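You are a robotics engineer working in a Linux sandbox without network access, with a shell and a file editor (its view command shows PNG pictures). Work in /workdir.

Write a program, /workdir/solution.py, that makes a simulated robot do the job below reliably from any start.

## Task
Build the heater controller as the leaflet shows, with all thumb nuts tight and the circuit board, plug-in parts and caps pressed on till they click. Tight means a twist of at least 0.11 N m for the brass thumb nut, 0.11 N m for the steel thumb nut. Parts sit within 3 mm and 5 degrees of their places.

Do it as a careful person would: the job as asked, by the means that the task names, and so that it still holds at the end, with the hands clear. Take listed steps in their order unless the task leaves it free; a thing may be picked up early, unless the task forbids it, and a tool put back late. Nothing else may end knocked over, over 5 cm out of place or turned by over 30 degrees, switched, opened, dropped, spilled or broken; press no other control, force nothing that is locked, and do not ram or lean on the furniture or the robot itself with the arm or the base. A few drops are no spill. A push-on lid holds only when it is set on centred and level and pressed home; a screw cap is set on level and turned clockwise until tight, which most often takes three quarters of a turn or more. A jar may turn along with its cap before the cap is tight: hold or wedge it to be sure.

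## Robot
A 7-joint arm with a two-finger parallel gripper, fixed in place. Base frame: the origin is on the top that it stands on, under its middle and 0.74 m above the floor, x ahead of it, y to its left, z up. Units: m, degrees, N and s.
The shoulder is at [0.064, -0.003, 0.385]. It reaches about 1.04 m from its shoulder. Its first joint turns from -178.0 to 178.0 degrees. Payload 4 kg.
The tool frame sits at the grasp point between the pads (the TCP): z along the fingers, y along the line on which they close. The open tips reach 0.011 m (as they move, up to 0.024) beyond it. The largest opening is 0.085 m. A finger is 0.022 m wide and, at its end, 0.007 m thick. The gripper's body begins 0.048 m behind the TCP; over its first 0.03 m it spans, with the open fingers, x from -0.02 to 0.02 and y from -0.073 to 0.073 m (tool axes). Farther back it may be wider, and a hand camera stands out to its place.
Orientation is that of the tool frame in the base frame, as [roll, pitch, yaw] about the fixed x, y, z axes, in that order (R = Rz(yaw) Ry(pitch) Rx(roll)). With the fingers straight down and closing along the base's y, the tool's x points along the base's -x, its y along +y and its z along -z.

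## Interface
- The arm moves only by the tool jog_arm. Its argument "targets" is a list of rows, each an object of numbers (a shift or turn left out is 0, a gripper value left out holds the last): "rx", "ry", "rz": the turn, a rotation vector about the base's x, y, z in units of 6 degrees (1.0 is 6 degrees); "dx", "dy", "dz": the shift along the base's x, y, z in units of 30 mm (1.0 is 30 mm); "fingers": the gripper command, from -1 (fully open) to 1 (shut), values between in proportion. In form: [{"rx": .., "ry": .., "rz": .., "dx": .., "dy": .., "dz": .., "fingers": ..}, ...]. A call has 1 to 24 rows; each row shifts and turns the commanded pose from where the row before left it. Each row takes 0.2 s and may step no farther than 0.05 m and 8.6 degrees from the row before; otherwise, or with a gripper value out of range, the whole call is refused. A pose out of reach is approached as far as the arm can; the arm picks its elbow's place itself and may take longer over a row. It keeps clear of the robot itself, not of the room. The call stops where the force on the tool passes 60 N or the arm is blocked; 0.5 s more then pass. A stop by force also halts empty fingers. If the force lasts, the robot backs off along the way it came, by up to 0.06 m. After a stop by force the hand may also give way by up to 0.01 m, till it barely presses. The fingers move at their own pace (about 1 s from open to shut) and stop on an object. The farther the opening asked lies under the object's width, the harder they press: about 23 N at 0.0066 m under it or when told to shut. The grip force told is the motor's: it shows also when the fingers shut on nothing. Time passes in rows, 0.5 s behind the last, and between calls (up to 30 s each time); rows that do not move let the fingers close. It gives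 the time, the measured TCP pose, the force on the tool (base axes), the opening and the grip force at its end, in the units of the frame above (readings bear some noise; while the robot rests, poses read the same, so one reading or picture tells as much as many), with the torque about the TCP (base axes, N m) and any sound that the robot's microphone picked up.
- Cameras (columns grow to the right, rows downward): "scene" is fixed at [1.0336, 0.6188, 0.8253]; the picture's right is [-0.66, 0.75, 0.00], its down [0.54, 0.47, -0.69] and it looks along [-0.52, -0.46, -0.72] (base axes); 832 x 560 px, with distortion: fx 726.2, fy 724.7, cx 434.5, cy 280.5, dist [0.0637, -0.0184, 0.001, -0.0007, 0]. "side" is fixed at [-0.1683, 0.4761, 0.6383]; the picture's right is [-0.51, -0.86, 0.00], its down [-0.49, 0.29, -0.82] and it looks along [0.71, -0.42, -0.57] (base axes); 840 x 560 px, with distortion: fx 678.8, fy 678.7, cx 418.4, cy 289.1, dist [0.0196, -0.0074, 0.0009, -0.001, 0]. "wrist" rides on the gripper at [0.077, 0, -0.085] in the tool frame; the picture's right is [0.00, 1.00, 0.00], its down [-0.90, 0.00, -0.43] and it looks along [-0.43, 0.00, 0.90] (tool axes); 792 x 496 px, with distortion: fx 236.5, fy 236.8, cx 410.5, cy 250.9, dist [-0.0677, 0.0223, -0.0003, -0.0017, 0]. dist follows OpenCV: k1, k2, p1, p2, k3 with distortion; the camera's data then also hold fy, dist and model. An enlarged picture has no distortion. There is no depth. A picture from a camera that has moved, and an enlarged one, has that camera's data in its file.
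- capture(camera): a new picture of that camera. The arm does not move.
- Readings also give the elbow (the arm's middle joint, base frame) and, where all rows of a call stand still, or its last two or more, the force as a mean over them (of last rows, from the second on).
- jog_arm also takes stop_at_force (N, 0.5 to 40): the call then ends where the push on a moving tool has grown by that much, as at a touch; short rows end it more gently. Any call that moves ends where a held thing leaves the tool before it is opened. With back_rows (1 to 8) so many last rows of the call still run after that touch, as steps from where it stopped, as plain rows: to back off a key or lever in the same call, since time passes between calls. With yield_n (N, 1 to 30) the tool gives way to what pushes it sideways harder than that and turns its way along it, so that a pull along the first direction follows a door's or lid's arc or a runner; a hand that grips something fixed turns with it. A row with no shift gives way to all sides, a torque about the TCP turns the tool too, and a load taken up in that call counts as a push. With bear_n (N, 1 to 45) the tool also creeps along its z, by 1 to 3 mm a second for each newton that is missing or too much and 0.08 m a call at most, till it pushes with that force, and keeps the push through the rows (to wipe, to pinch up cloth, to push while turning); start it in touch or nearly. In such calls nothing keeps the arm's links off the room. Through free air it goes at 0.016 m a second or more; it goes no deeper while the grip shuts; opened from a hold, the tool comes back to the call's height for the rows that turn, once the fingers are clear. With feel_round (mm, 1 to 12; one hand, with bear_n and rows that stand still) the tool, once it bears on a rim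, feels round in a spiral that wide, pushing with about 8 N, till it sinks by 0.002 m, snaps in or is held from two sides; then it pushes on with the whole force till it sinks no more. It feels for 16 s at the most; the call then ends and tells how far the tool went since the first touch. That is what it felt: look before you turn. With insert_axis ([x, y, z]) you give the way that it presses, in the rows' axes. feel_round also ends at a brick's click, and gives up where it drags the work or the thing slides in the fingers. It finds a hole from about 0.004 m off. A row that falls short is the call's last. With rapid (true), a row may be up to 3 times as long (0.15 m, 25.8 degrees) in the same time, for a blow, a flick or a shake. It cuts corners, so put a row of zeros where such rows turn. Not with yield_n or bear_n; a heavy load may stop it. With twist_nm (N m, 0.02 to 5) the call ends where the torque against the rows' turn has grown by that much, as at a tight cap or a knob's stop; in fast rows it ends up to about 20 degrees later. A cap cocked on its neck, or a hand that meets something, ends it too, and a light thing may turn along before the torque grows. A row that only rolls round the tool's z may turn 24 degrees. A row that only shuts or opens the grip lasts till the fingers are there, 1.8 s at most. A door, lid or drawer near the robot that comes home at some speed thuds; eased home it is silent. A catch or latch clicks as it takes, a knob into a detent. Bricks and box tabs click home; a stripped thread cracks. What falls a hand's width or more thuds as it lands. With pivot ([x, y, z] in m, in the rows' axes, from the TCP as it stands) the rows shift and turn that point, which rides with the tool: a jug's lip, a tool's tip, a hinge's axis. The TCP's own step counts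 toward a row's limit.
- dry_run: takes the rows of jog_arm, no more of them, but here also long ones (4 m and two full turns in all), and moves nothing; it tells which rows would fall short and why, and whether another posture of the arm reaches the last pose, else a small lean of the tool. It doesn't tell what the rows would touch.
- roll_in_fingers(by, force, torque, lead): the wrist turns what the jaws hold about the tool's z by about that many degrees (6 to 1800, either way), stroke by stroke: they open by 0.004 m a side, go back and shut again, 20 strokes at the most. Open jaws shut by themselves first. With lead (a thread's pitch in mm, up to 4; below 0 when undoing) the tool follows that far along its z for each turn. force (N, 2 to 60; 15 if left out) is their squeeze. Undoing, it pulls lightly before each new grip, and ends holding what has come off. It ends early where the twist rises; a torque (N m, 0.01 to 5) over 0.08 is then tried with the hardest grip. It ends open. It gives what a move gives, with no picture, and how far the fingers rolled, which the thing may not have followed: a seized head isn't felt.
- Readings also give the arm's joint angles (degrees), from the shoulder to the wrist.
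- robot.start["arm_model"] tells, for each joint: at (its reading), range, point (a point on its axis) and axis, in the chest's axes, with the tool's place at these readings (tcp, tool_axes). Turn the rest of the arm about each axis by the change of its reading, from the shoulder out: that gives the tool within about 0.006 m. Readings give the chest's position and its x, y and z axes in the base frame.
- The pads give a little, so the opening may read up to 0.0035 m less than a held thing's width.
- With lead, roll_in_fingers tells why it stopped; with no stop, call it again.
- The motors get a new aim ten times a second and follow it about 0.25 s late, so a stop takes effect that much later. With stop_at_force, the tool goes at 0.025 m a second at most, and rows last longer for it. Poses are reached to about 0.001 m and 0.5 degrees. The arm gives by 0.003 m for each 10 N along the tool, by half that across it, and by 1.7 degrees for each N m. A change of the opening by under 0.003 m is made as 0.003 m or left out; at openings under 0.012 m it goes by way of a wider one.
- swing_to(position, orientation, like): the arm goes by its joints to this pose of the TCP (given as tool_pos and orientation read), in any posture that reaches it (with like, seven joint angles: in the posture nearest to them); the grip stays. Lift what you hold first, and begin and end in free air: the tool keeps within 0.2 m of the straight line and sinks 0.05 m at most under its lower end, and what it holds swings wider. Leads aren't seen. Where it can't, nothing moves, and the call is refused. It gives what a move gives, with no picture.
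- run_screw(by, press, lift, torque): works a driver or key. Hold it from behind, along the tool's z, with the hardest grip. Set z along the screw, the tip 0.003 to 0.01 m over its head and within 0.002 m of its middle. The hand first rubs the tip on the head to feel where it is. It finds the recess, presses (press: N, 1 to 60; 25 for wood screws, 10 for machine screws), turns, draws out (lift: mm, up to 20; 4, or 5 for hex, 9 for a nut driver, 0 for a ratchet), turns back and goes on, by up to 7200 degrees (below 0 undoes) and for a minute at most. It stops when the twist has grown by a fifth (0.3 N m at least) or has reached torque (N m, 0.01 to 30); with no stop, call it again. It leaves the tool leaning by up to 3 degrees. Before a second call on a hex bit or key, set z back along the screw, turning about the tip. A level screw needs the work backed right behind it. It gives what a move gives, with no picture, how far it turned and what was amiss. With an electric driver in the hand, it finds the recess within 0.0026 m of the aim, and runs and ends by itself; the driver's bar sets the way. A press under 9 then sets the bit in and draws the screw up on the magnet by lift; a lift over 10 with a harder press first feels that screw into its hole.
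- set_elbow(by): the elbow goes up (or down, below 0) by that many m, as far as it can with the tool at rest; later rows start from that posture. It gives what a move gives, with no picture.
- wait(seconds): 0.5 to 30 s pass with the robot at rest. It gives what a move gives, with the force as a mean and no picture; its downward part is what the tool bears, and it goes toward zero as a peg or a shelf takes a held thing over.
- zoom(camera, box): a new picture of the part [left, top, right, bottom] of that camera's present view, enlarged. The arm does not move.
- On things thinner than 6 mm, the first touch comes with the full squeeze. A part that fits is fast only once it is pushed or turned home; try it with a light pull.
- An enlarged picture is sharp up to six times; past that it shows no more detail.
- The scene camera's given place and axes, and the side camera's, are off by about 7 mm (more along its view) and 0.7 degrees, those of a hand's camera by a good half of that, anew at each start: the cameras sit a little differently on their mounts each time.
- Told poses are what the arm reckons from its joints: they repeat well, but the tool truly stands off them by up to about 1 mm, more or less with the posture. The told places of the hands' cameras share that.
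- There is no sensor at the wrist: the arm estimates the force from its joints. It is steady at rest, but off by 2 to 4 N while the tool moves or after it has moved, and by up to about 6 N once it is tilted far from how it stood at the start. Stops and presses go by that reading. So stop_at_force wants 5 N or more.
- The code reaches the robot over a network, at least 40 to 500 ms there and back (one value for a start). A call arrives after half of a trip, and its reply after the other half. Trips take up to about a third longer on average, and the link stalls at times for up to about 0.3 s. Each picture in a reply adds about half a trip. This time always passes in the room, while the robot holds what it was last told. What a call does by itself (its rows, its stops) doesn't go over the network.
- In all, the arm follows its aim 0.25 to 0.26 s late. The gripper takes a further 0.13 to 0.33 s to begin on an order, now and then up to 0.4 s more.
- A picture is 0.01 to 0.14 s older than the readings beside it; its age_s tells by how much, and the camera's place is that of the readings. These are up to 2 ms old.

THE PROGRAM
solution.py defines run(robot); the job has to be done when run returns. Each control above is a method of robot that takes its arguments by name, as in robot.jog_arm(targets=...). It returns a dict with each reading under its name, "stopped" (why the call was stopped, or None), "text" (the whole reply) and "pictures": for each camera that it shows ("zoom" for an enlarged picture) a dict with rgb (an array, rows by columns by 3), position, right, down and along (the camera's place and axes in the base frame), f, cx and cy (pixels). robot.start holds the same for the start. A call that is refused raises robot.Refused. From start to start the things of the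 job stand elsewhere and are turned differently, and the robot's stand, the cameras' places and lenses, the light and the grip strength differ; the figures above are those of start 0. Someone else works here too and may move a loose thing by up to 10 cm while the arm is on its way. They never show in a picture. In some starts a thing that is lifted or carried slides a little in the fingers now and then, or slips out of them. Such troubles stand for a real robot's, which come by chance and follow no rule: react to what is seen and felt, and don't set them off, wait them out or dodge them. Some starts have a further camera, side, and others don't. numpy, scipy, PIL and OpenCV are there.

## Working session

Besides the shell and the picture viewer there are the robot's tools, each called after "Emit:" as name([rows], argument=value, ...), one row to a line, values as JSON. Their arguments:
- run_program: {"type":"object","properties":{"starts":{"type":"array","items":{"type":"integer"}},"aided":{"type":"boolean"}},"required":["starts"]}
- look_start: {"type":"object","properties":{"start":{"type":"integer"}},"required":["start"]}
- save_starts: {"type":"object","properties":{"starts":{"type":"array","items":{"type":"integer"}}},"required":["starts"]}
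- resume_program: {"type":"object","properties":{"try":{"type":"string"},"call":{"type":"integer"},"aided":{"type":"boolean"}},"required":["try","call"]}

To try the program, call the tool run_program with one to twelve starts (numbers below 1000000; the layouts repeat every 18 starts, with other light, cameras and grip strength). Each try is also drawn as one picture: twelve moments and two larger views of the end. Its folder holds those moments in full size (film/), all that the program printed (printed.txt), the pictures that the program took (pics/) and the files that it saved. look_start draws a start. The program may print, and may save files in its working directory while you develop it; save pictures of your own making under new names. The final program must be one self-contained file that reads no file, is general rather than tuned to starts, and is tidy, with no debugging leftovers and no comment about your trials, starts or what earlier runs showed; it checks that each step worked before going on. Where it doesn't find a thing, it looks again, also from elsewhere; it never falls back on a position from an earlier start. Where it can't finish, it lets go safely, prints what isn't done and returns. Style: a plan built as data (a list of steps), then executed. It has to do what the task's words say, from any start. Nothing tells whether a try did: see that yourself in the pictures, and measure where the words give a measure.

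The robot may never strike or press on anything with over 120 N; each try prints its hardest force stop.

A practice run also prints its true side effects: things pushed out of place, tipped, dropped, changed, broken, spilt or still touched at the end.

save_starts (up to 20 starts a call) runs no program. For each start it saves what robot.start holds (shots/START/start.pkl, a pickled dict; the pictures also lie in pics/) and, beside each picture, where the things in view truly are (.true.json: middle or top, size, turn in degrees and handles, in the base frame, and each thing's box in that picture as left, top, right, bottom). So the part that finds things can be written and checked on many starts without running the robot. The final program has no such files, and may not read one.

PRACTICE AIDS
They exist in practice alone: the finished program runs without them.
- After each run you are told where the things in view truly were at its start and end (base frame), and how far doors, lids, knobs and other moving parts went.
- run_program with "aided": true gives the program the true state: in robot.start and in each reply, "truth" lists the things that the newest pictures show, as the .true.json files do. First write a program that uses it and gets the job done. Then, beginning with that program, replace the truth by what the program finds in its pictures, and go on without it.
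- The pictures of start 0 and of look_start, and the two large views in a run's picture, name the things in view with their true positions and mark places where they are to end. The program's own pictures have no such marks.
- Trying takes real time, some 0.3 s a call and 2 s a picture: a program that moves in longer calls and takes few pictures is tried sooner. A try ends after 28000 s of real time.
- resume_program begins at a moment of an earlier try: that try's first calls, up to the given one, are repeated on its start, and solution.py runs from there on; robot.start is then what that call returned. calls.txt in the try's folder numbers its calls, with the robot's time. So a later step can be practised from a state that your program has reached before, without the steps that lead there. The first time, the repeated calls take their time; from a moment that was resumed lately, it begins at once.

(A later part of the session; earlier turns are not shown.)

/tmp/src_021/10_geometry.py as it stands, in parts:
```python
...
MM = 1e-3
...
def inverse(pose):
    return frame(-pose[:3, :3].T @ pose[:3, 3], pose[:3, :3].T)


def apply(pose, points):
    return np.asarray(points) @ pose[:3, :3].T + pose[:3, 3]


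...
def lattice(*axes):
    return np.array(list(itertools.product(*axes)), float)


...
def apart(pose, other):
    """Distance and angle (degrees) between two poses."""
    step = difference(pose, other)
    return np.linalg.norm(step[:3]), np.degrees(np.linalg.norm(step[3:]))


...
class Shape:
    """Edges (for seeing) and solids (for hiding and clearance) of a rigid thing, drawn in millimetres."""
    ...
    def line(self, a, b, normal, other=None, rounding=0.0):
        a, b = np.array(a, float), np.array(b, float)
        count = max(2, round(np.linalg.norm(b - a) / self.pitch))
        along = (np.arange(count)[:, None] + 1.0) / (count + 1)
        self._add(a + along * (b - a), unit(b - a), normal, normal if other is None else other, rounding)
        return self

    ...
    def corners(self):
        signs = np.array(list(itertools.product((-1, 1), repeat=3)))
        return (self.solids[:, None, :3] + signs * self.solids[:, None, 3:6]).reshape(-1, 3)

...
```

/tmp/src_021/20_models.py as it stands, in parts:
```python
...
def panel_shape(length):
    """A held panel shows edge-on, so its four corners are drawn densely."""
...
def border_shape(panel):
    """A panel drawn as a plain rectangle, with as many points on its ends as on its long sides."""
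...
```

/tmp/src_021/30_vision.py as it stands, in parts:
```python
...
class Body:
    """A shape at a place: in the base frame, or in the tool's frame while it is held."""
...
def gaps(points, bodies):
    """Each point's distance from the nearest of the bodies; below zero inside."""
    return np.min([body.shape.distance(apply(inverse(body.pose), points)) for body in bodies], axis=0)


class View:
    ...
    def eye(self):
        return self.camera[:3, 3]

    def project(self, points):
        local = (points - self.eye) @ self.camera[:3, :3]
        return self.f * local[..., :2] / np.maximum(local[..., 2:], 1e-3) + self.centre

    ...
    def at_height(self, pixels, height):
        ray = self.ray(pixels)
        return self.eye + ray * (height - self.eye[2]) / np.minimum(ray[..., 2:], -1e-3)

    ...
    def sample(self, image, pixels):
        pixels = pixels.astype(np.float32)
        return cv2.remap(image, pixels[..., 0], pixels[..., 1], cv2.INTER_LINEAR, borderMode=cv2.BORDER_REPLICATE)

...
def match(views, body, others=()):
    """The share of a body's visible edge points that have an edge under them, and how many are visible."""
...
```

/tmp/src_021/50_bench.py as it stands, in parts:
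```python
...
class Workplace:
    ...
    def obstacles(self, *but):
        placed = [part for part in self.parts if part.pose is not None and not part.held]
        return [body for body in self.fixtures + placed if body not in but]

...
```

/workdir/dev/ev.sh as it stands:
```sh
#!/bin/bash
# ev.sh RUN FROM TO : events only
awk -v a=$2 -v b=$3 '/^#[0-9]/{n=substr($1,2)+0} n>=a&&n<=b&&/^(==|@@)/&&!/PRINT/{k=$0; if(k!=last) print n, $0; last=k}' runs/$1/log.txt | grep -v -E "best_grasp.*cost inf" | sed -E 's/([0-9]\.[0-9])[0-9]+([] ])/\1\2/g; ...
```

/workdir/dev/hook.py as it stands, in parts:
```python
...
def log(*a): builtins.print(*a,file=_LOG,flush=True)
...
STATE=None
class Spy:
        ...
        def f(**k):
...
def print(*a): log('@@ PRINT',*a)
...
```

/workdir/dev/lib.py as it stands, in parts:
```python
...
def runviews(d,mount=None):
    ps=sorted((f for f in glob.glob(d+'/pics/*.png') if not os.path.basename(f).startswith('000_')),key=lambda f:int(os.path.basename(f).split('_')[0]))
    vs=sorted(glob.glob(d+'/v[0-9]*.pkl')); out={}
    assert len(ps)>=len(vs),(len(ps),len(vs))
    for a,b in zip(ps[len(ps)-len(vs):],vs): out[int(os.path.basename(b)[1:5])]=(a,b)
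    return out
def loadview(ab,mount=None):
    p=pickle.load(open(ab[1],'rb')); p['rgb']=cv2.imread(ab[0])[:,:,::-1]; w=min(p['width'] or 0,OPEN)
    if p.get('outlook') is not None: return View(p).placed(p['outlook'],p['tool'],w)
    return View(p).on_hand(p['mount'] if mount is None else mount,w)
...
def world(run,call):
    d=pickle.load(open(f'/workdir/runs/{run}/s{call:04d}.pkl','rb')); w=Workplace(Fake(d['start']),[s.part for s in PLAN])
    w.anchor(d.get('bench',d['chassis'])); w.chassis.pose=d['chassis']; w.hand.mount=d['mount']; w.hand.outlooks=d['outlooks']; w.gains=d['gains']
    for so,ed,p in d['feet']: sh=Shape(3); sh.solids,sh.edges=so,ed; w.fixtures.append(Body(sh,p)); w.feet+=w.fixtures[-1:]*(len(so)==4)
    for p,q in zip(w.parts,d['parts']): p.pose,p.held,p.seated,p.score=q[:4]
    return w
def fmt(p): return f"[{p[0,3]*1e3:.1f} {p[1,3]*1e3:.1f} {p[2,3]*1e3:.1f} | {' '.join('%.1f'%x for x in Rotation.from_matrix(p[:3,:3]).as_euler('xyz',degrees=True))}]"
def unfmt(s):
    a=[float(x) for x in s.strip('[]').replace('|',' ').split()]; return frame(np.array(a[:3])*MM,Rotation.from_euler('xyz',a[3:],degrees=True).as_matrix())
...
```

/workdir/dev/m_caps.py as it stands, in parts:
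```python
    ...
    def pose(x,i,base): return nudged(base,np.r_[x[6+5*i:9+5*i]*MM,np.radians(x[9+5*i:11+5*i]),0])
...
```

```bash
cd /workdir && cat dev/ov.py; dev/ev.sh 021_start3 619 873 | grep -v -E "on_end|see_held" | head -40; echo; dev/ev.sh 021_start8 626 869 | grep -v -E "on_end|see_held" | head -22; echo; dev/ev.sh 021_start7 613 924 | grep -v -E "on_end|see_held|sifted  .s $" | head -70
```

```text
import sys; sys.path.insert(0,'/workdir/dev')
from lib import *
# ov.py RUN ncols scale calls... : pictures with the last logged pose of the part drawn in
import re,warnings; warnings.simplefilter('ignore')
d='runs/'+sys.argv[1]; R=runviews(d); nc=int(sys.argv[2]); sc=float(sys.argv[3]); out=[]
st=pickle.load(open(sorted(glob.glob(d+'/s[0-9]*.pkl'))[0],'rb')); bench=st.get('bench',st['chassis'])
L=open(d+'/log.txt').read().split('\n')
for k in map(int,sys.argv[4:]):
    k=min(R,key=lambda j:abs(j-k)); v=loadview(R[k]); i=next(i for i,l in enumerate(L) if l.startswith(f'#{k} '))
    l=next(l for l in L[i:] if re.match(r'== (inspect|see_held|check) ',l) and '[' in l); m=re.match(r'== (\w+) (.*?) \d+s .*?\[(.*?)\]',l)
    at=[float(x) for x in m.group(3).replace('|',' ').split()]; p=frame(np.array(at[:3])*MM,Rotation.from_euler('xyz',at[3:],degrees=True).as_matrix())
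    held=m.group(1)=='see_held'; im=overlay(v,[Body(KINDS[m.group(2)].shape,p if held else bench@p,held)],k=1)
    im=cv2.resize(im,(int(792*sc),int(496*sc)),interpolation=cv2.INTER_AREA); cv2.putText(im,f'{k} {m.group(1)}',(3,14),0,0.5,(0,0,255),1); out.append(im)
while len(out)%nc: out.append(out[0]*0)
cv2.imwrite('/tmp/o.png',np.vstack([np.hstack(out[i:i+nc]) for i in range(0,len(out),nc)]))
619 @@ DROP [-91.4 -5.8 125.5 | -2.9 -6.7 -0.5]
627 align RAISED Trouble the silver panel has slipped out
627 @@ TROUBLE the silver panel has slipped out
633 inspect 10s False 0.2 [0.5 62.2 -8.0 | -5.1 0.7 0.6] lean 5 or True
642 sifted  0s 
642 sifted  0s [10.4 -63.5 2.8 | 90.0 -1.9 179.2] [10.7 63.4 25.8 | 145.6 -1.3 -1.1] [-0.2 62.6 -1.2 | 22.8 -2.1 -0.6]
650 inspect 20s False 0.7 [11.2 -64.7 0.3 | 90.0 -0.0 179.9] lean 90 or False
655 inspect 16s False 0.3 [12.3 64.2 9.0 | 129.5 7.5 -1.5] lean 129 or False
660 inspect 13s False 0.3 [0.3 63.2 -2.0 | 19.0 -2.6 -0.4] lean 19 or False
677 sifted  0s 
677 sifted  0s [-101.5 28.1 35.8 | 125.0 -8.6 1.9]
685 inspect 18s True 0.7 [-101.5 28.5 35.5 | 124.9 -8.3 2.1] lean 125 or False
690 best_grasp 169s cost 243.4 tilt 90 w 49.5 open 61.5 gcost 0.0 [-23.8 18.7 24.7 | 90.0 0.0 0.0]
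698 take 10s 
700 set_down RAISED NoWay there is no clear way for the arm
700 @@ TROUBLE there is no clear way for the arm
708 set_down 8s [-101.1 28.6 35.4 | 125.1 -8.4 2.1]
718 inspect 15s True 0.7 [-102.0 28.3 35.7 | 125.3 -8.3 1.8] lean 125 or False
723 best_grasp 138s cost 244.0 tilt 90 w 49.5 open 61.5 gcost 0.0 [-23.8 18.7 24.7 | 90.0 0.0 0.0]
731 take 12s 
733 set_down RAISED NoWay there is no clear way for the arm
733 @@ TROUBLE there is no clear way for the arm
734 set_down RAISED NoWay there is no clear way for the arm
734 @@ TROUBLE there is no clear way for the arm
742 set_down 9s [-102.0 28.3 35.6 | 125.6 -8.5 2.0]
752 inspect 13s True 0.8 [-102.3 28.6 35.1 | 125.0 -8.6 1.5] lean 125 or False
757 best_grasp 82s cost 243.9 tilt 90 w 49.5 open 61.5 gcost 0.0 [-23.8 18.7 24.7 | 90.0 0.0 0.0]
765 take 10s 
767 set_down RAISED NoWay there is no clear way for the arm
767 @@ TROUBLE there is no clear way for the arm
768 set_down RAISED NoWay there is no clear way for the arm
768 @@ TROUBLE there is no clear way for the arm
776 set_down 7s [-102.0 28.9 35.0 | 125.2 -8.9 1.2]
786 inspect 11s True 0.8 [-102.0 29.2 35.0 | 124.5 -8.6 1.1] lean 124 or False
791 best_grasp 61s cost 243.4 tilt 90 w 49.5 open 61.5 gcost 0.0 [-23.8 18.7 24.7 | 90.0 0.0 0.0]
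799 take 8s 
801 set_down RAISED NoWay there is no clear way for the arm
801 @@ TROUBLE there is no clear way for the arm
802 set_down RAISED NoWay there is no clear way for the arm
802 @@ TROUBLE there is no clear way for the arm

626 @@ DROP [-92.4 -5.8 125.1 | -2.7 -6.7 -0.5]
634 align RAISED Trouble the silver panel has slipped out
634 @@ TROUBLE the silver panel has slipped out
640 inspect 15s False 0.3 [4.3 64.5 0.8 | -3.5 0.6 1.1] lean 4 or True
649 sifted  0s 
649 sifted  0s [-8.2 -13.3 9.9 | 97.2 -1.0 0.8] [-0.5 62.8 -0.2 | 24.0 -3.7 0.3]
657 inspect 28s False 0.7 [-10.4 -14.6 0.6 | 91.9 -0.2 0.1] lean 92 or True
662 inspect 15s False 0.3 [2.3 63.1 0.6 | 18.4 -5.1 0.0] lean 19 or False
679 sifted  0s 
679 sifted  0s [-100.2 30.6 35.7 | 125.8 -9.7 -0.4]
687 inspect 19s True 0.8 [-99.8 30.7 35.5 | 125.6 -8.8 -0.8] lean 125 or False
692 best_grasp 136s cost 245.6 tilt 90 w 49.5 open 61.5 gcost 0.0 [-23.8 18.7 24.7 | 90.0 0.0 0.0]
701 take 12s 
703 set_down RAISED NoWay there is no clear way for the arm
703 @@ TROUBLE there is no clear way for the arm
705 set_down RAISED Trouble the arm was stopped on its way (the held thing left the tool; the commanded pose is now the measured one)
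705 set_down RAISED NoWay there is no clear way for the arm
705 @@ TROUBLE there is no clear way for the arm
715 inspect 19s True 0.5 [-97.5 30.0 35.7 | 123.7 -5.3 0.0] lean 124 or False
720 best_grasp 69s cost 234.6 tilt 90 w 49.5 open 61.5 gcost 0.4 [-27.1 15.0 24.7 | 90.0 0.0 15.0]
731 take 10s 
733 set_down RAISED NoWay there is no clear way for the arm

613 @@ DROP [-130.2 -9.1 124.1 | -1.7 -6.1 -0.4]
622 align RAISED Trouble the silver panel has slipped out
622 @@ TROUBLE the silver panel has slipped out
628 inspect 15s False 0.2 [2.7 63.2 -7.9 | -5.9 0.2 -0.0] lean 6 or True
637 sifted  0s [9.9 -63.9 2.3 | 90.2 -1.4 179.5] [11.0 63.6 47.8 | 152.8 -1.3 -0.1] [11.7 66.8 71.4 | 154.8 0.4 -0.1]
645 inspect 22s False 0.6 [11.3 -64.1 -1.9 | 89.4 0.4 179.5] lean 89 or False
650 inspect 11s False 0.3 [10.7 69.1 42.4 | 145.8 -1.0 -0.0] lean 146 or False
655 inspect 11s False 0.3 [12.4 53.1 63.3 | 163.8 1.4 0.0] lean 164 or False
672 sifted  0s [10.9 -119.0 -6.6 | -4.8 0.5 0.1]
682 inspect 21s True 0.5 [7.3 -121.4 -4.4 | -9.8 -0.0 0.1] lean 10 or False
687 best_grasp 164s cost 188.2 tilt 30 w 2.9 open 14.8 gcost 4.4 [-7.9 0.0 53.1 | 180.0 -30.0 0.0]
698 take RAISED Trouble the silver panel was not gripped
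698 @@ TROUBLE the silver panel was not gripped
706 inspect 13s False 0.4 [4.4 -121.5 -6.9 | -8.8 0.2 -0.0] lean 9 or False
715 sifted  0s [-234.2 -44.2 -6.2 | -2.0 -1.4 0.4] [-121.8 -121.9 -6.6 | -1.2 1.7 -0.2] [95.9 -120.9 -6.5 | 0.3 1.4 -0.1]
720 inspect 14s False 0.2 [-231.9 -44.0 -3.7 | -4.9 -1.3 1.3] lean 5 or False
730 inspect 20s True 0.6 [-125.0 -121.6 -4.5 | -9.1 3.4 -0.8] lean 10 or False
735 best_grasp 126s cost 212.0 tilt 15 w 2.9 open 14.8 gcost 5.5 [-4.1 -0.0 55.5 | 180.0 15.0 180.0]
741 take RAISED Trouble the silver panel is no longer where it was
741 @@ TROUBLE the silver panel is no longer where it was
755 inspect 21s True 0.6 [-122.2 -126.7 -6.5 | -14.8 -0.0 0.0] lean 15 or False
760 best_grasp 157s cost 229.2 tilt 10 w 2.9 open 14.8 gcost 8.4 [-2.1 -0.0 57.4 | 180.0 10.0 180.0]
772 take RAISED Trouble the silver panel was not gripped
772 @@ TROUBLE the silver panel was not gripped
784 inspect 25s True 0.6 [-119.2 -124.4 -4.3 | -12.5 -2.7 0.8] lean 13 or False
789 best_grasp 139s cost 216.4 tilt 10 w 2.9 open 12.5 gcost 0.2 [2.1 0.0 49.9 | 180.0 10.0 0.0]
798 take RAISED Trouble the silver panel was not gripped
798 @@ TROUBLE the silver panel was not gripped
809 inspect 22s True 0.6 [-121.0 -124.2 -3.9 | -12.6 -0.1 0.0] lean 13 or False
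814 best_grasp 113s cost 215.8 tilt 10 w 2.9 open 12.5 gcost 0.2 [2.1 0.0 49.9 | 180.0 10.0 0.0]
823 take RAISED Trouble the silver panel was not gripped
823 @@ TROUBLE the silver panel was not gripped
835 inspect 18s True 0.6 [-120.7 -124.0 -5.8 | -11.8 -0.0 0.1] lean 12 or False
840 best_grasp 83s cost 215.7 tilt 10 w 2.9 open 12.5 gcost 0.4 [2.1 0.0 51.4 | 180.0 10.0 0.0]
849 take RAISED Trouble the silver panel was not gripped
849 @@ TROUBLE the silver panel was not gripped
861 inspect 14s True 0.6 [-118.7 -124.4 -4.0 | -13.0 -1.8 0.6] lean 13 or False
866 best_grasp 65s cost 215.8 tilt 10 w 2.9 open 12.5 gcost 0.2 [2.1 0.0 49.9 | 180.0 10.0 0.0]
875 take RAISED Trouble the silver panel was not gripped
875 @@ TROUBLE the silver panel was not gripped
886 inspect 13s True 0.6 [-120.1 -126.0 -6.0 | -14.1 -1.2 0.4] lean 14 or False
891 best_grasp 79s cost 221.0 tilt 15 w 2.9 open 12.5 gcost 1.2 [2.1 0.0 51.0 | 180.0 15.0 0.0]
895 take RAISED Trouble the silver panel is no longer where it was
895 @@ TROUBLE the silver panel is no longer where it was
906 inspect 16s True 0.6 [-121.0 -124.6 -7.1 | -11.7 -0.4 0.2] lean 12 or False
911 best_grasp 70s cost 252.5 tilt 10 w 2.9 open 14.8 gcost 8.4 [-2.1 -0.0 57.4 | 180.0 10.0 180.0]
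923 take RAISED Trouble the silver panel was not gripped
923 @@ TROUBLE the silver panel was not gripped
924 @@ FAILED [-121.9 -124.9 -7.1 | -11.6 -0.5 0.0] 1786s
```

```bash
cd /workdir && cat > dev/t_ghost.py <<'E'
import sys; sys.path.insert(0,'/workdir/dev')
from lib import *
import re
for run in sys.argv[1:]:
    L=open(f'runs/{run}/log.txt').read().split('\n'); R=runviews('runs/'+run); n=0; z=[]; seen=[]
    for l in L:
        if m:=re.match(r'#### STATE (\d+)',l): st=int(m.group(1)); z=[]
        if m:=re.match(r'#(\d+) ',l): n=int(m.group(1))
        if re.match(r'#\d+ zoom wrist',l): z.append(n)
        if re.match(r'== (sifted|set_down|take|on_end|see_held|drag|check)',l): z=[]
        if m:=re.match(r'== inspect (\w+ panel) \d+s (\w+) ([\d.]+) (\[.*?\]) lean (\d+)',l):
            ks,z=z[:2],[]
            if float(m.group(3))<0.42 or len(ks)<2: continue
            w=world(run,st); part=[p for p in w.parts if p.name==m.group(1) and not p.seated][0]; pose=w.bench.pose@unfmt(m.group(4))
            if any(apart(pose,q)[0]<0.004 for q in seen): continue
            seen.append(pose); part.pose=pose; views=[loadview(R[k]) for k in ks]; others=w.obstacles(part)
            b=border_shape(part.shape); sides=[]
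            for i in range(4):
                sh=Shape(1); x,y,h=part.shape.corners.max(0)/MM
                sh=panel_shape(2*x); e=sh.edges; dx=np.abs(e[:,3])>0.9; dz=np.abs(e[:,5])>0.9
                sel=[dx&(e[:,2]<0.01),dx&(e[:,2]>0.03),dz&(e[:,0]<0),dz&(e[:,0]>0)][i]; sh.edges=e[sel]
                s,c=match(views,Body(sh,pose),others); sides.append(f'{s*(c+8)/max(c,1):.2f}/{c}')
            pen=gaps(apply(pose,lattice(np.linspace(-x,x,21),[0],np.linspace(0,h,7))*MM),[o for o in others if o in w.fixtures or o.seated])
            print(run[9:],n,m.group(1)[:5],m.group(2)[0],m.group(3),fmt(unfmt(m.group(4))),' '.join(sides),'pen %.1f %.2f'%(pen.min()*1e3,np.mean(pen<-0.001)),flush=True)
E
export OMP_NUM_THREADS=1 OPENBLAS_NUM_THREADS=1; python3 dev/t_ghost.py 021_start{0,1,2,3,4,5,6,7,8,9} | grep -v -E "T 0.(8|9).*\| -?[0-3]\.. -?0\.. -?(0|179|180)\..\]" | cut -c1-140
```

```text
0 638 silve T 0.89 [-234.8 -43.6 -6.4 | -4.1 0.1 -0.1] 0.70/44 0.95/224 0.96/25 0.88/48 pen -0.2 0.00
0 698 silve T 0.65 [-9.8 -18.1 8.8 | 103.4 0.0 0.0] 0.21/38 0.98/108 0.46/13 0.12/8 pen -5.3 0.13
0 724 silve F 0.67 [-10.0 -10.8 -0.9 | 88.7 0.4 -1.6] 0.07/14 0.88/102 0.55/22 0.44/9 pen -1.3 0.07
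0 780 silve T 0.62 [-163.4 11.3 -1.2 | 75.3 -2.7 13.0] 0.63/112 0.71/224 1.00/32 0.67/48 pen 0.8 0.00
0 908 black T 0.88 [-235.0 -97.4 -6.2 | 4.4 -0.2 0.1] 0.98/45 0.92/224 1.00/13 0.84/32 pen -0.1 0.00
0 1040 vent  T 0.86 [-254.6 11.3 -6.5 | -4.7 0.1 -0.1] 0.00/0 0.99/144 1.00/12 0.92/48 pen -0.3 0.00
1 615 silve T 0.85 [-234.9 -44.1 -6.2 | -4.3 -0.1 -0.1] 0.99/94 0.94/224 0.68/25 0.60/45 pen 0.0 0.00
1 640 silve F 0.43 [0.6 62.0 -4.5 | -1.5 0.7 -0.1] 0.00/0 0.46/217 0.00/5 0.00/0 pen -2.6 0.22
1 657 silve T 0.70 [-84.2 29.4 37.5 | 124.6 -10.3 -0.2] 0.79/214 0.68/74 0.66/32 0.81/47 pen 0.1 0.00
1 700 silve T 0.74 [-287.2 -48.4 77.7 | -91.2 86.3 89.1] 0.75/224 0.90/112 0.81/64 0.40/20 pen 0.7 0.00
1 729 silve T 0.75 [-336.6 -49.0 77.7 | 89.1 85.7 89.3] 0.94/112 0.79/224 0.84/64 0.40/20 pen 0.8 0.00
1 793 black T 0.74 [-235.4 -98.5 -5.4 | 4.2 -0.1 0.0] 0.54/96 0.92/224 0.50/26 0.71/17 pen 0.7 0.00
1 842 vent  T 0.72 [-216.3 64.1 -6.1 | -0.5 0.0 -0.0] 0.96/27 0.97/144 0.00/13 0.64/44 pen 0.2 0.00
1 906 vent  T 0.69 [-254.8 11.3 -4.1 | -0.1 -0.5 0.0] 0.95/55 1.00/144 0.46/28 0.00/47 pen 1.7 0.00
2 608 silve T 0.86 [-235.4 -43.5 -6.7 | -4.0 0.2 0.0] 1.00/8 0.96/224 0.88/24 0.62/39 pen -0.7 0.00
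2 672 silve T 0.80 [-132.3 -0.2 -1.9 | 24.2 3.4 -173.3] 0.65/102 0.96/213 0.83/47 0.78/32 pen -0.6 0.00
2 726 silve T 0.73 [-334.8 -43.4 77.1 | 148.9 -90.0 30.7] 0.92/112 0.80/223 0.58/19 0.88/64 pen -0.0 0.00
2 787 black T 0.91 [-234.9 -97.9 -6.7 | 4.2 -0.0 0.1] 0.00/0 0.96/222 0.96/25 0.71/34 pen -0.5 0.00
2 892 vent  T 0.87 [-255.3 10.6 -6.5 | -5.4 0.1 -0.1] 0.00/0 0.99/144 0.82/44 0.89/44 pen -0.3 0.00
3 609 silve T 0.89 [-234.5 -43.5 -6.1 | -5.1 0.1 -0.0] 0.95/65 0.92/216 1.00/8 1.00/45 pen -0.0 0.00
3 650 silve F 0.76 [11.3 -64.8 0.4 | 90.0 -0.0 179.9] 0.99/102 0.00/20 1.00/16 0.17/6 pen -0.5 0.00
3 685 silve T 0.78 [-101.5 28.5 35.6 | 125.0 -8.4 2.1] 0.80/168 0.90/91 0.88/32 0.72/36 pen 0.7 0.00
3 850 silve T 0.73 [-111.7 -13.2 26.9 | 102.2 16.6 172.0] 0.77/112 0.94/107 0.52/48 0.50/32 pen -0.7 0.00
3 879 black T 0.87 [-235.2 -97.3 -6.4 | 4.2 0.2 -0.0] 1.00/30 0.91/224 0.84/19 0.75/32 pen -0.5 0.00
4 689 silve T 0.85 [-235.2 -44.5 -6.3 | -5.0 -0.2 0.0] 1.00/21 0.88/216 1.00/10 1.00/45 pen -0.3 0.00
4 713 silve F 0.45 [4.5 67.0 4.2 | -0.1 0.2 -0.0] 1.00/56 0.32/224 0.75/16 1.00/16 pen 2.1 0.00
4 730 silve F 0.75 [-1.4 -14.8 -3.8 | 84.0 -0.3 0.2] 0.00/0 0.87/105 0.00/6 0.43/7 pen -3.1 0.54
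4 772 silve T 0.84 [-106.7 19.0 39.6 | 131.3 -8.8 11.4] 0.91/217 0.90/109 0.84/32 0.85/48 pen 0.9 0.00
4 818 silve T 0.76 [-334.9 -43.4 76.5 | -35.4 89.8 -36.0] 0.95/56 0.86/168 0.70/64 0.00/0 pen -0.6 0.00
4 883 black T 0.78 [-234.5 -98.5 -6.5 | 4.4 -0.3 0.2] 1.00/21 0.89/224 0.86/14 0.44/32 pen -0.7 0.00
5 675 silve T 0.89 [-235.0 -44.3 -6.1 | -5.2 0.0 0.0] 0.96/96 0.94/222 0.84/25 0.90/41 pen 0.2 0.00
5 722 silve T 0.60 [-10.8 -14.3 1.9 | 90.6 -2.0 0.4] 0.05/21 0.83/59 0.86/22 0.14/7 pen -4.2 0.17
5 753 silve F 0.43 [-6.9 -47.2 48.0 | 161.7 4.8 -0.9] 0.38/224 0.80/30 0.50/2 0.00/3 pen -6.0 0.10
5 786 silve F 0.43 [36.9 -114.7 -7.9 | -3.2 0.3 -0.1] 0.00/0 0.51/224 0.25/16 0.00/16 pen -2.0 0.14
5 799 silve T 0.79 [-151.8 20.7 18.0 | 105.2 -7.3 15.6] 0.74/209 0.97/112 0.84/32 0.75/48 pen 0.6 0.00
5 842 silve T 0.69 [-334.4 -49.1 76.7 | -88.2 -85.7 -91.6] 0.65/168 0.90/168 0.44/18 0.59/64 pen -0.2 0.00
5 897 black T 0.88 [-235.1 -97.9 -6.0 | 4.3 -0.0 0.0] 0.78/93 0.99/212 0.96/24 0.88/43 pen 0.2 0.00
5 1011 vent  T 0.89 [-255.1 10.9 -6.1 | -5.0 -0.1 0.0] 0.86/56 0.98/144 0.89/28 0.96/47 pen 0.2 0.00
6 613 silve T 0.84 [-234.9 -43.9 -6.5 | -4.3 -0.0 0.0] 0.00/0 0.88/224 0.88/25 0.95/19 pen -0.2 0.00
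6 651 silve F 0.43 [6.1 -121.3 9.3 | 30.8 0.2 -179.9] 0.99/112 0.28/221 0.12/16 0.09/33 pen 4.9 0.00
6 659 silve F 0.86 [11.9 -64.8 -0.4 | 100.3 0.3 180.0] 0.92/163 0.00/0 0.00/0 0.00/2 pen -3.4 0.69
6 694 silve T 0.88 [-131.0 18.7 -1.6 | 25.1 3.1 171.8] 0.60/55 0.99/219 0.93/15 0.94/16 pen 0.2 0.00
6 734 silve T 0.51 [-348.4 -42.8 77.2 | 136.3 -88.4 43.0] 0.51/159 0.67/168 0.00/4 0.34/64 pen -0.9 0.00
6 795 black T 0.88 [-234.9 -98.1 -6.2 | 4.1 -0.1 0.1] 1.00/92 0.94/224 1.00/24 0.80/44 pen -0.1 0.00
6 901 vent  T 0.79 [-255.4 11.9 -5.8 | -0.5 0.0 -0.1] 0.94/52 1.00/144 0.68/44 0.50/44 pen 0.5 0.00
7 603 silve T 0.86 [-235.0 -44.8 -6.6 | -4.3 0.2 -0.2] 0.00/0 0.91/224 0.00/12 0.93/44 pen -0.7 0.00
7 645 silve F 0.63 [11.3 -64.2 -1.9 | 89.4 0.5 179.6] 0.95/20 0.07/15 1.00/18 0.00/0 pen -2.4 0.80
7 682 silve T 0.56 [7.3 -121.4 -4.5 | -9.8 -0.1 0.1] 1.00/22 0.62/224 0.38/16 0.00/0 pen -1.4 0.14
7 730 silve T 0.63 [-125.1 -121.7 -4.5 | -9.2 3.4 -0.8] 0.88/26 0.72/224 0.06/16 0.00/0 pen -3.2 0.08
7 755 silve T 0.63 [-122.2 -126.7 -6.5 | -14.8 -0.0 0.0] 0.00/0 0.72/224 0.00/0 0.00/0 pen -5.1 0.29
7 784 silve T 0.65 [-119.3 -124.4 -4.3 | -12.6 -2.7 0.9] 0.00/0 0.69/224 0.00/0 0.00/0 pen -5.2 0.15
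7 1039 vent  T 0.79 [-254.8 10.4 -6.1 | -4.4 0.0 0.1] 0.52/54 0.99/144 0.96/27 0.54/48 pen 0.2 0.00
7 1284 vent  T 0.88 [-249.5 5.6 4.9 | -0.5 12.6 174.3] 0.93/69 0.99/144 0.83/48 1.00/22 pen -0.4 0.00
7 1811 vent  T 0.72 [-337.5 -41.4 51.3 | -11.8 -89.6 -166.6] 0.97/36 0.86/72 0.29/7 0.61/64 pen -1.5 0.03
7 1993 vent  T 0.73 [-338.9 -40.0 61.4 | -112.6 -89.8 -66.0] 0.92/36 0.92/72 1.00/13 0.59/64 pen -0.1 0.00
8 616 silve T 0.94 [-234.8 -43.8 -6.5 | -4.6 0.1 -0.1] 0.00/0 0.94/224 1.00/12 0.98/45 pen -0.4 0.00
8 657 silve F 0.73 [-10.4 -14.7 0.6 | 92.0 -0.2 0.1] 0.00/13 0.88/102 0.94/18 0.00/7 pen -1.1 0.03
8 687 silve T 0.82 [-99.8 30.8 35.6 | 125.7 -8.8 -0.8] 0.82/168 0.96/90 0.91/32 0.91/46 pen 0.5 0.00
8 751 silve F 0.45 [-94.8 30.3 33.8 | 123.1 -6.2 0.1] 0.55/222 0.73/75 0.12/32 0.00/47 pen -0.1 0.00
8 768 silve T 0.78 [-76.7 30.0 38.4 | 124.2 -5.9 0.0] 0.80/207 0.90/71 0.88/32 0.91/46 pen 0.2 0.00
8 876 black T 0.82 [-234.7 -97.8 -6.4 | 4.4 0.0 0.0] 1.00/45 0.81/224 1.00/13 0.91/32 pen -0.1 0.00
9 679 silve T 0.92 [-235.1 -43.9 -6.8 | -4.4 0.1 -0.0] 0.00/0 0.98/224 0.58/24 0.93/28 pen -0.7 0.00
9 719 silve T 0.81 [-87.7 -9.9 8.1 | 53.9 9.8 179.0] 0.96/89 0.83/160 0.80/45 0.91/32 pen 0.2 0.00
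9 760 silve T 0.77 [-285.7 -45.5 76.8 | -86.0 88.6 93.7] 0.71/153 0.87/112 0.94/64 0.00/0 pen -0.3 0.00
9 800 silve T 0.79 [-286.5 -38.0 76.7 | 88.7 85.8 -91.5] 0.75/155 0.90/105 0.92/64 0.56/9 pen -0.1 0.00
9 957 black T 0.81 [-234.9 -97.9 -6.9 | 4.3 -0.2 0.0] 0.00/0 0.86/224 0.73/44 1.00/28 pen -0.9 0.00
```

```bash
cd /workdir && dev/ev.sh 021_start3 1074 1175 | grep -v see_held | head -30; dev/ev.sh 021_start3 1338 1410 | head -20; dev/ev.sh 021_start3 1540 1660 | cut -c1-110 | head -30; cat > /tmp/bars.py <<'E'
import sys; sys.path.insert(0,'/workdir/dev')
from lib import *
run='021_start3'; R=runviews('runs/'+run); w=world(run,sorted(int(f[-8:-4]) for f in glob.glob(f'runs/{run}/s*.pkl'))[-1]); out=[]
vs=[loadview(R[k]) for k in R if 1560<k<1655]; vs=[v for v in vs if v.eye[2]>0.28]
for (cx,cy,hw,hh) in ((-200,140,60,45),(238,-34,120,90)):
    c=apply(w.bench.pose,np.array([cx,cy,0])*MM)
    for v in sorted(vs,key=lambda v:np.linalg.norm(v.at_height(v.size/2,w.level)-c))[:2]:
        xs,ys=np.meshgrid(np.linspace(cx-hw,cx+hw,720),np.linspace(cy+hh,cy-hh,540))
        im=v.sample(v.rgb,v.project(apply(w.bench.pose,np.dstack([xs,ys,np.full_like(xs,1.4)])*MM)))[:,:,::-1].copy()
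        for x in range(-100,101,10):
            u=int(360+x*360/hw); cv2.line(im,(u,0),(u,8),(0,0,255)); cv2.putText(im,str(x),(u-10,20),0,0.33,(0,0,255))
            u=int(270-x*270/hh); cv2.line(im,(0,u),(8,u),(0,0,255)); cv2.putText(im,str(x),(10,u+3),0,0.33,(0,0,255))
        out.append(im); print(np.round(apply(inverse(w.bench.pose),v.eye)*1e3))
cv2.imwrite('/tmp/o.png',np.vstack([np.hstack(out[:2]),np.hstack(out[2:])]))
E
python3 /tmp/bars.py
```

```text
1074 @@ TROUBLE the vent panel does not go in
1102 align 29s seat [-89.2 0.4 0.4 | -0.0 0.0 89.9] tool_z_at_seat 60.7
1114 align 10s seat [-89.2 0.3 0.3 | -0.0 0.0 89.9] tool_z_at_seat 59.1
1126 align 9s seat [-89.2 0.1 0.2 | -0.0 0.0 89.9] tool_z_at_seat 58.2
1143 align 17s seat [-89.2 -0.3 0.2 | -0.0 0.0 90.0] tool_z_at_seat 57.8
1146 @@ TROUBLE the vent panel does not go in
1160 set_down RAISED NoWay the arm can't reach its goal
1160 on_end 101s 134 134 134 134 134 134 134 134 134 134 134 134 134 134 134 134 135 135 135 135 136 136 136 136 140 140 140 140
1173 set_down RAISED NoWay the arm can't reach its goal
1173 @@ TROUBLE the arm can't reach its goal
1174 on_end 93s 134 134 134 134 134 134 134 134 134 134 134 134 134 134 134 134 135 135 135 135 136 136 136 136 140 140 140 140
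1338 set_down RAISED NoWay the arm can't reach its goal
1338 @@ FAILED [-2.1 -0.0 57.4 | -179.8 -1.5 -0.1] 1008s
1350 set_down RAISED NoWay the arm can't reach its goal
1361 inspect lid 7s True 0.8 [238.1 -35.4 2.1 | -0.1 0.0 -0.0] lean 0 or True
1361 best_grasp lid 0s cost 3.6 tilt 0 w 29.2 open 41.2 gcost 0.0 [2.0 -8.0 25.3 | 180.0 0.0 0.0]
1367 take lid 4s 
1369 see_held lid 1s 0.8 [-1.7 -8.1 25.6 | -179.8 -0.0 0.1]
1376 see_held lid 2s 0.7 [-1.8 -8.1 25.6 | 179.9 -0.0 0.1]
1381 see_held lid 2s 0.6 [-1.8 -8.2 25.6 | 179.9 -0.0 0.1]
1386 see_held lid 2s 0.6 [-1.8 -8.2 25.6 | 179.8 -0.1 0.1]
1386 align lid 15s seat [0.3 -0.7 50.3 | 0.0 -0.0 0.2] tool_z_at_seat 75.9
1394 check lid 5s True 0.8 [-0.0 -0.1 50.6 | -0.2 0.1 -0.1]
1394 @@ DONE lid [0.2 -1.0 50.5 | -0.2 0.0 0.0] 42s
1398 inspect steel nut RAISED Trouble the arm was stopped on its way (the force on the tool passed its limit at 60 N (the readings are from after the 
1398 @@ TROUBLE steel nut the arm was stopped on its way (the force on the tool passed its limit at 60 N (the readings are from after the stop); the c
1402 inspect steel nut RAISED NoWay there is no clear way for the arm
1404 @@ TROUBLE steel nut the arm was stopped on its way (the arm was blocked (hand on something outside); the commanded pose is now the measured one)
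1544 see_held steel nut 1s 0.7 [0.3 0.0 29.0 | -179.4 -1.8 164.9]
1544 align steel nut 9s seat [-88.2 -59.5 52.7 | 0.0 -0.0 -29.8] tool_z_at_seat 81.8
1559 check steel nut 5s True 0.6 [-88.7 -58.6 53.9 | 0.1 -0.0 -29.9]
1559 @@ DONE steel nut [-88.2 -60.4 53.7 | 0.1 -0.0 -29.5] 234s
1566 inspect green cap 6s True 0.6 [-270.8 103.7 -5.4 | 0.4 -0.0 -78.9] lean 0 or True
1566 best_grasp green cap 4s cost 34.6 tilt 10 w 18.0 open 30.0 gcost 16.5 [-7.8 2.1 28.9 | 180.0 10.0 165.0]
1574 take green cap 6s 
1576 see_held green cap 1s 0.8 [-3.3 0.0 30.8 | -177.6 -8.9 164.8]
1582 see_held green cap 1s 0.7 [-3.4 0.0 30.9 | -177.6 -8.8 164.8]
1587 see_held green cap 1s 0.7 [-3.5 0.0 31.0 | -177.6 -8.9 164.8]
1587 align green cap 9s seat [-11.8 32.7 54.3 | 0.0 0.0 -119.6] tool_z_at_seat 84.5
1595 check green cap 5s True 0.7 [-12.0 34.1 55.2 | 0.4 0.0 -119.7]
1595 @@ DONE green cap [-12.2 32.8 55.1 | 0.4 0.0 -119.3] 38s
1601 inspect orange cap 5s False 0.4 [-116.1 23.4 4.3 | 5.4 89.2 -71.0] lean 89 or True
1611 sifted  0s 
1654 @@ TROUBLE orange cap the orange cap was not found
[-135.   91.  322.]
[-218.  215.  302.]
[191. -25. 302.]
[249. -67. 319.]
```

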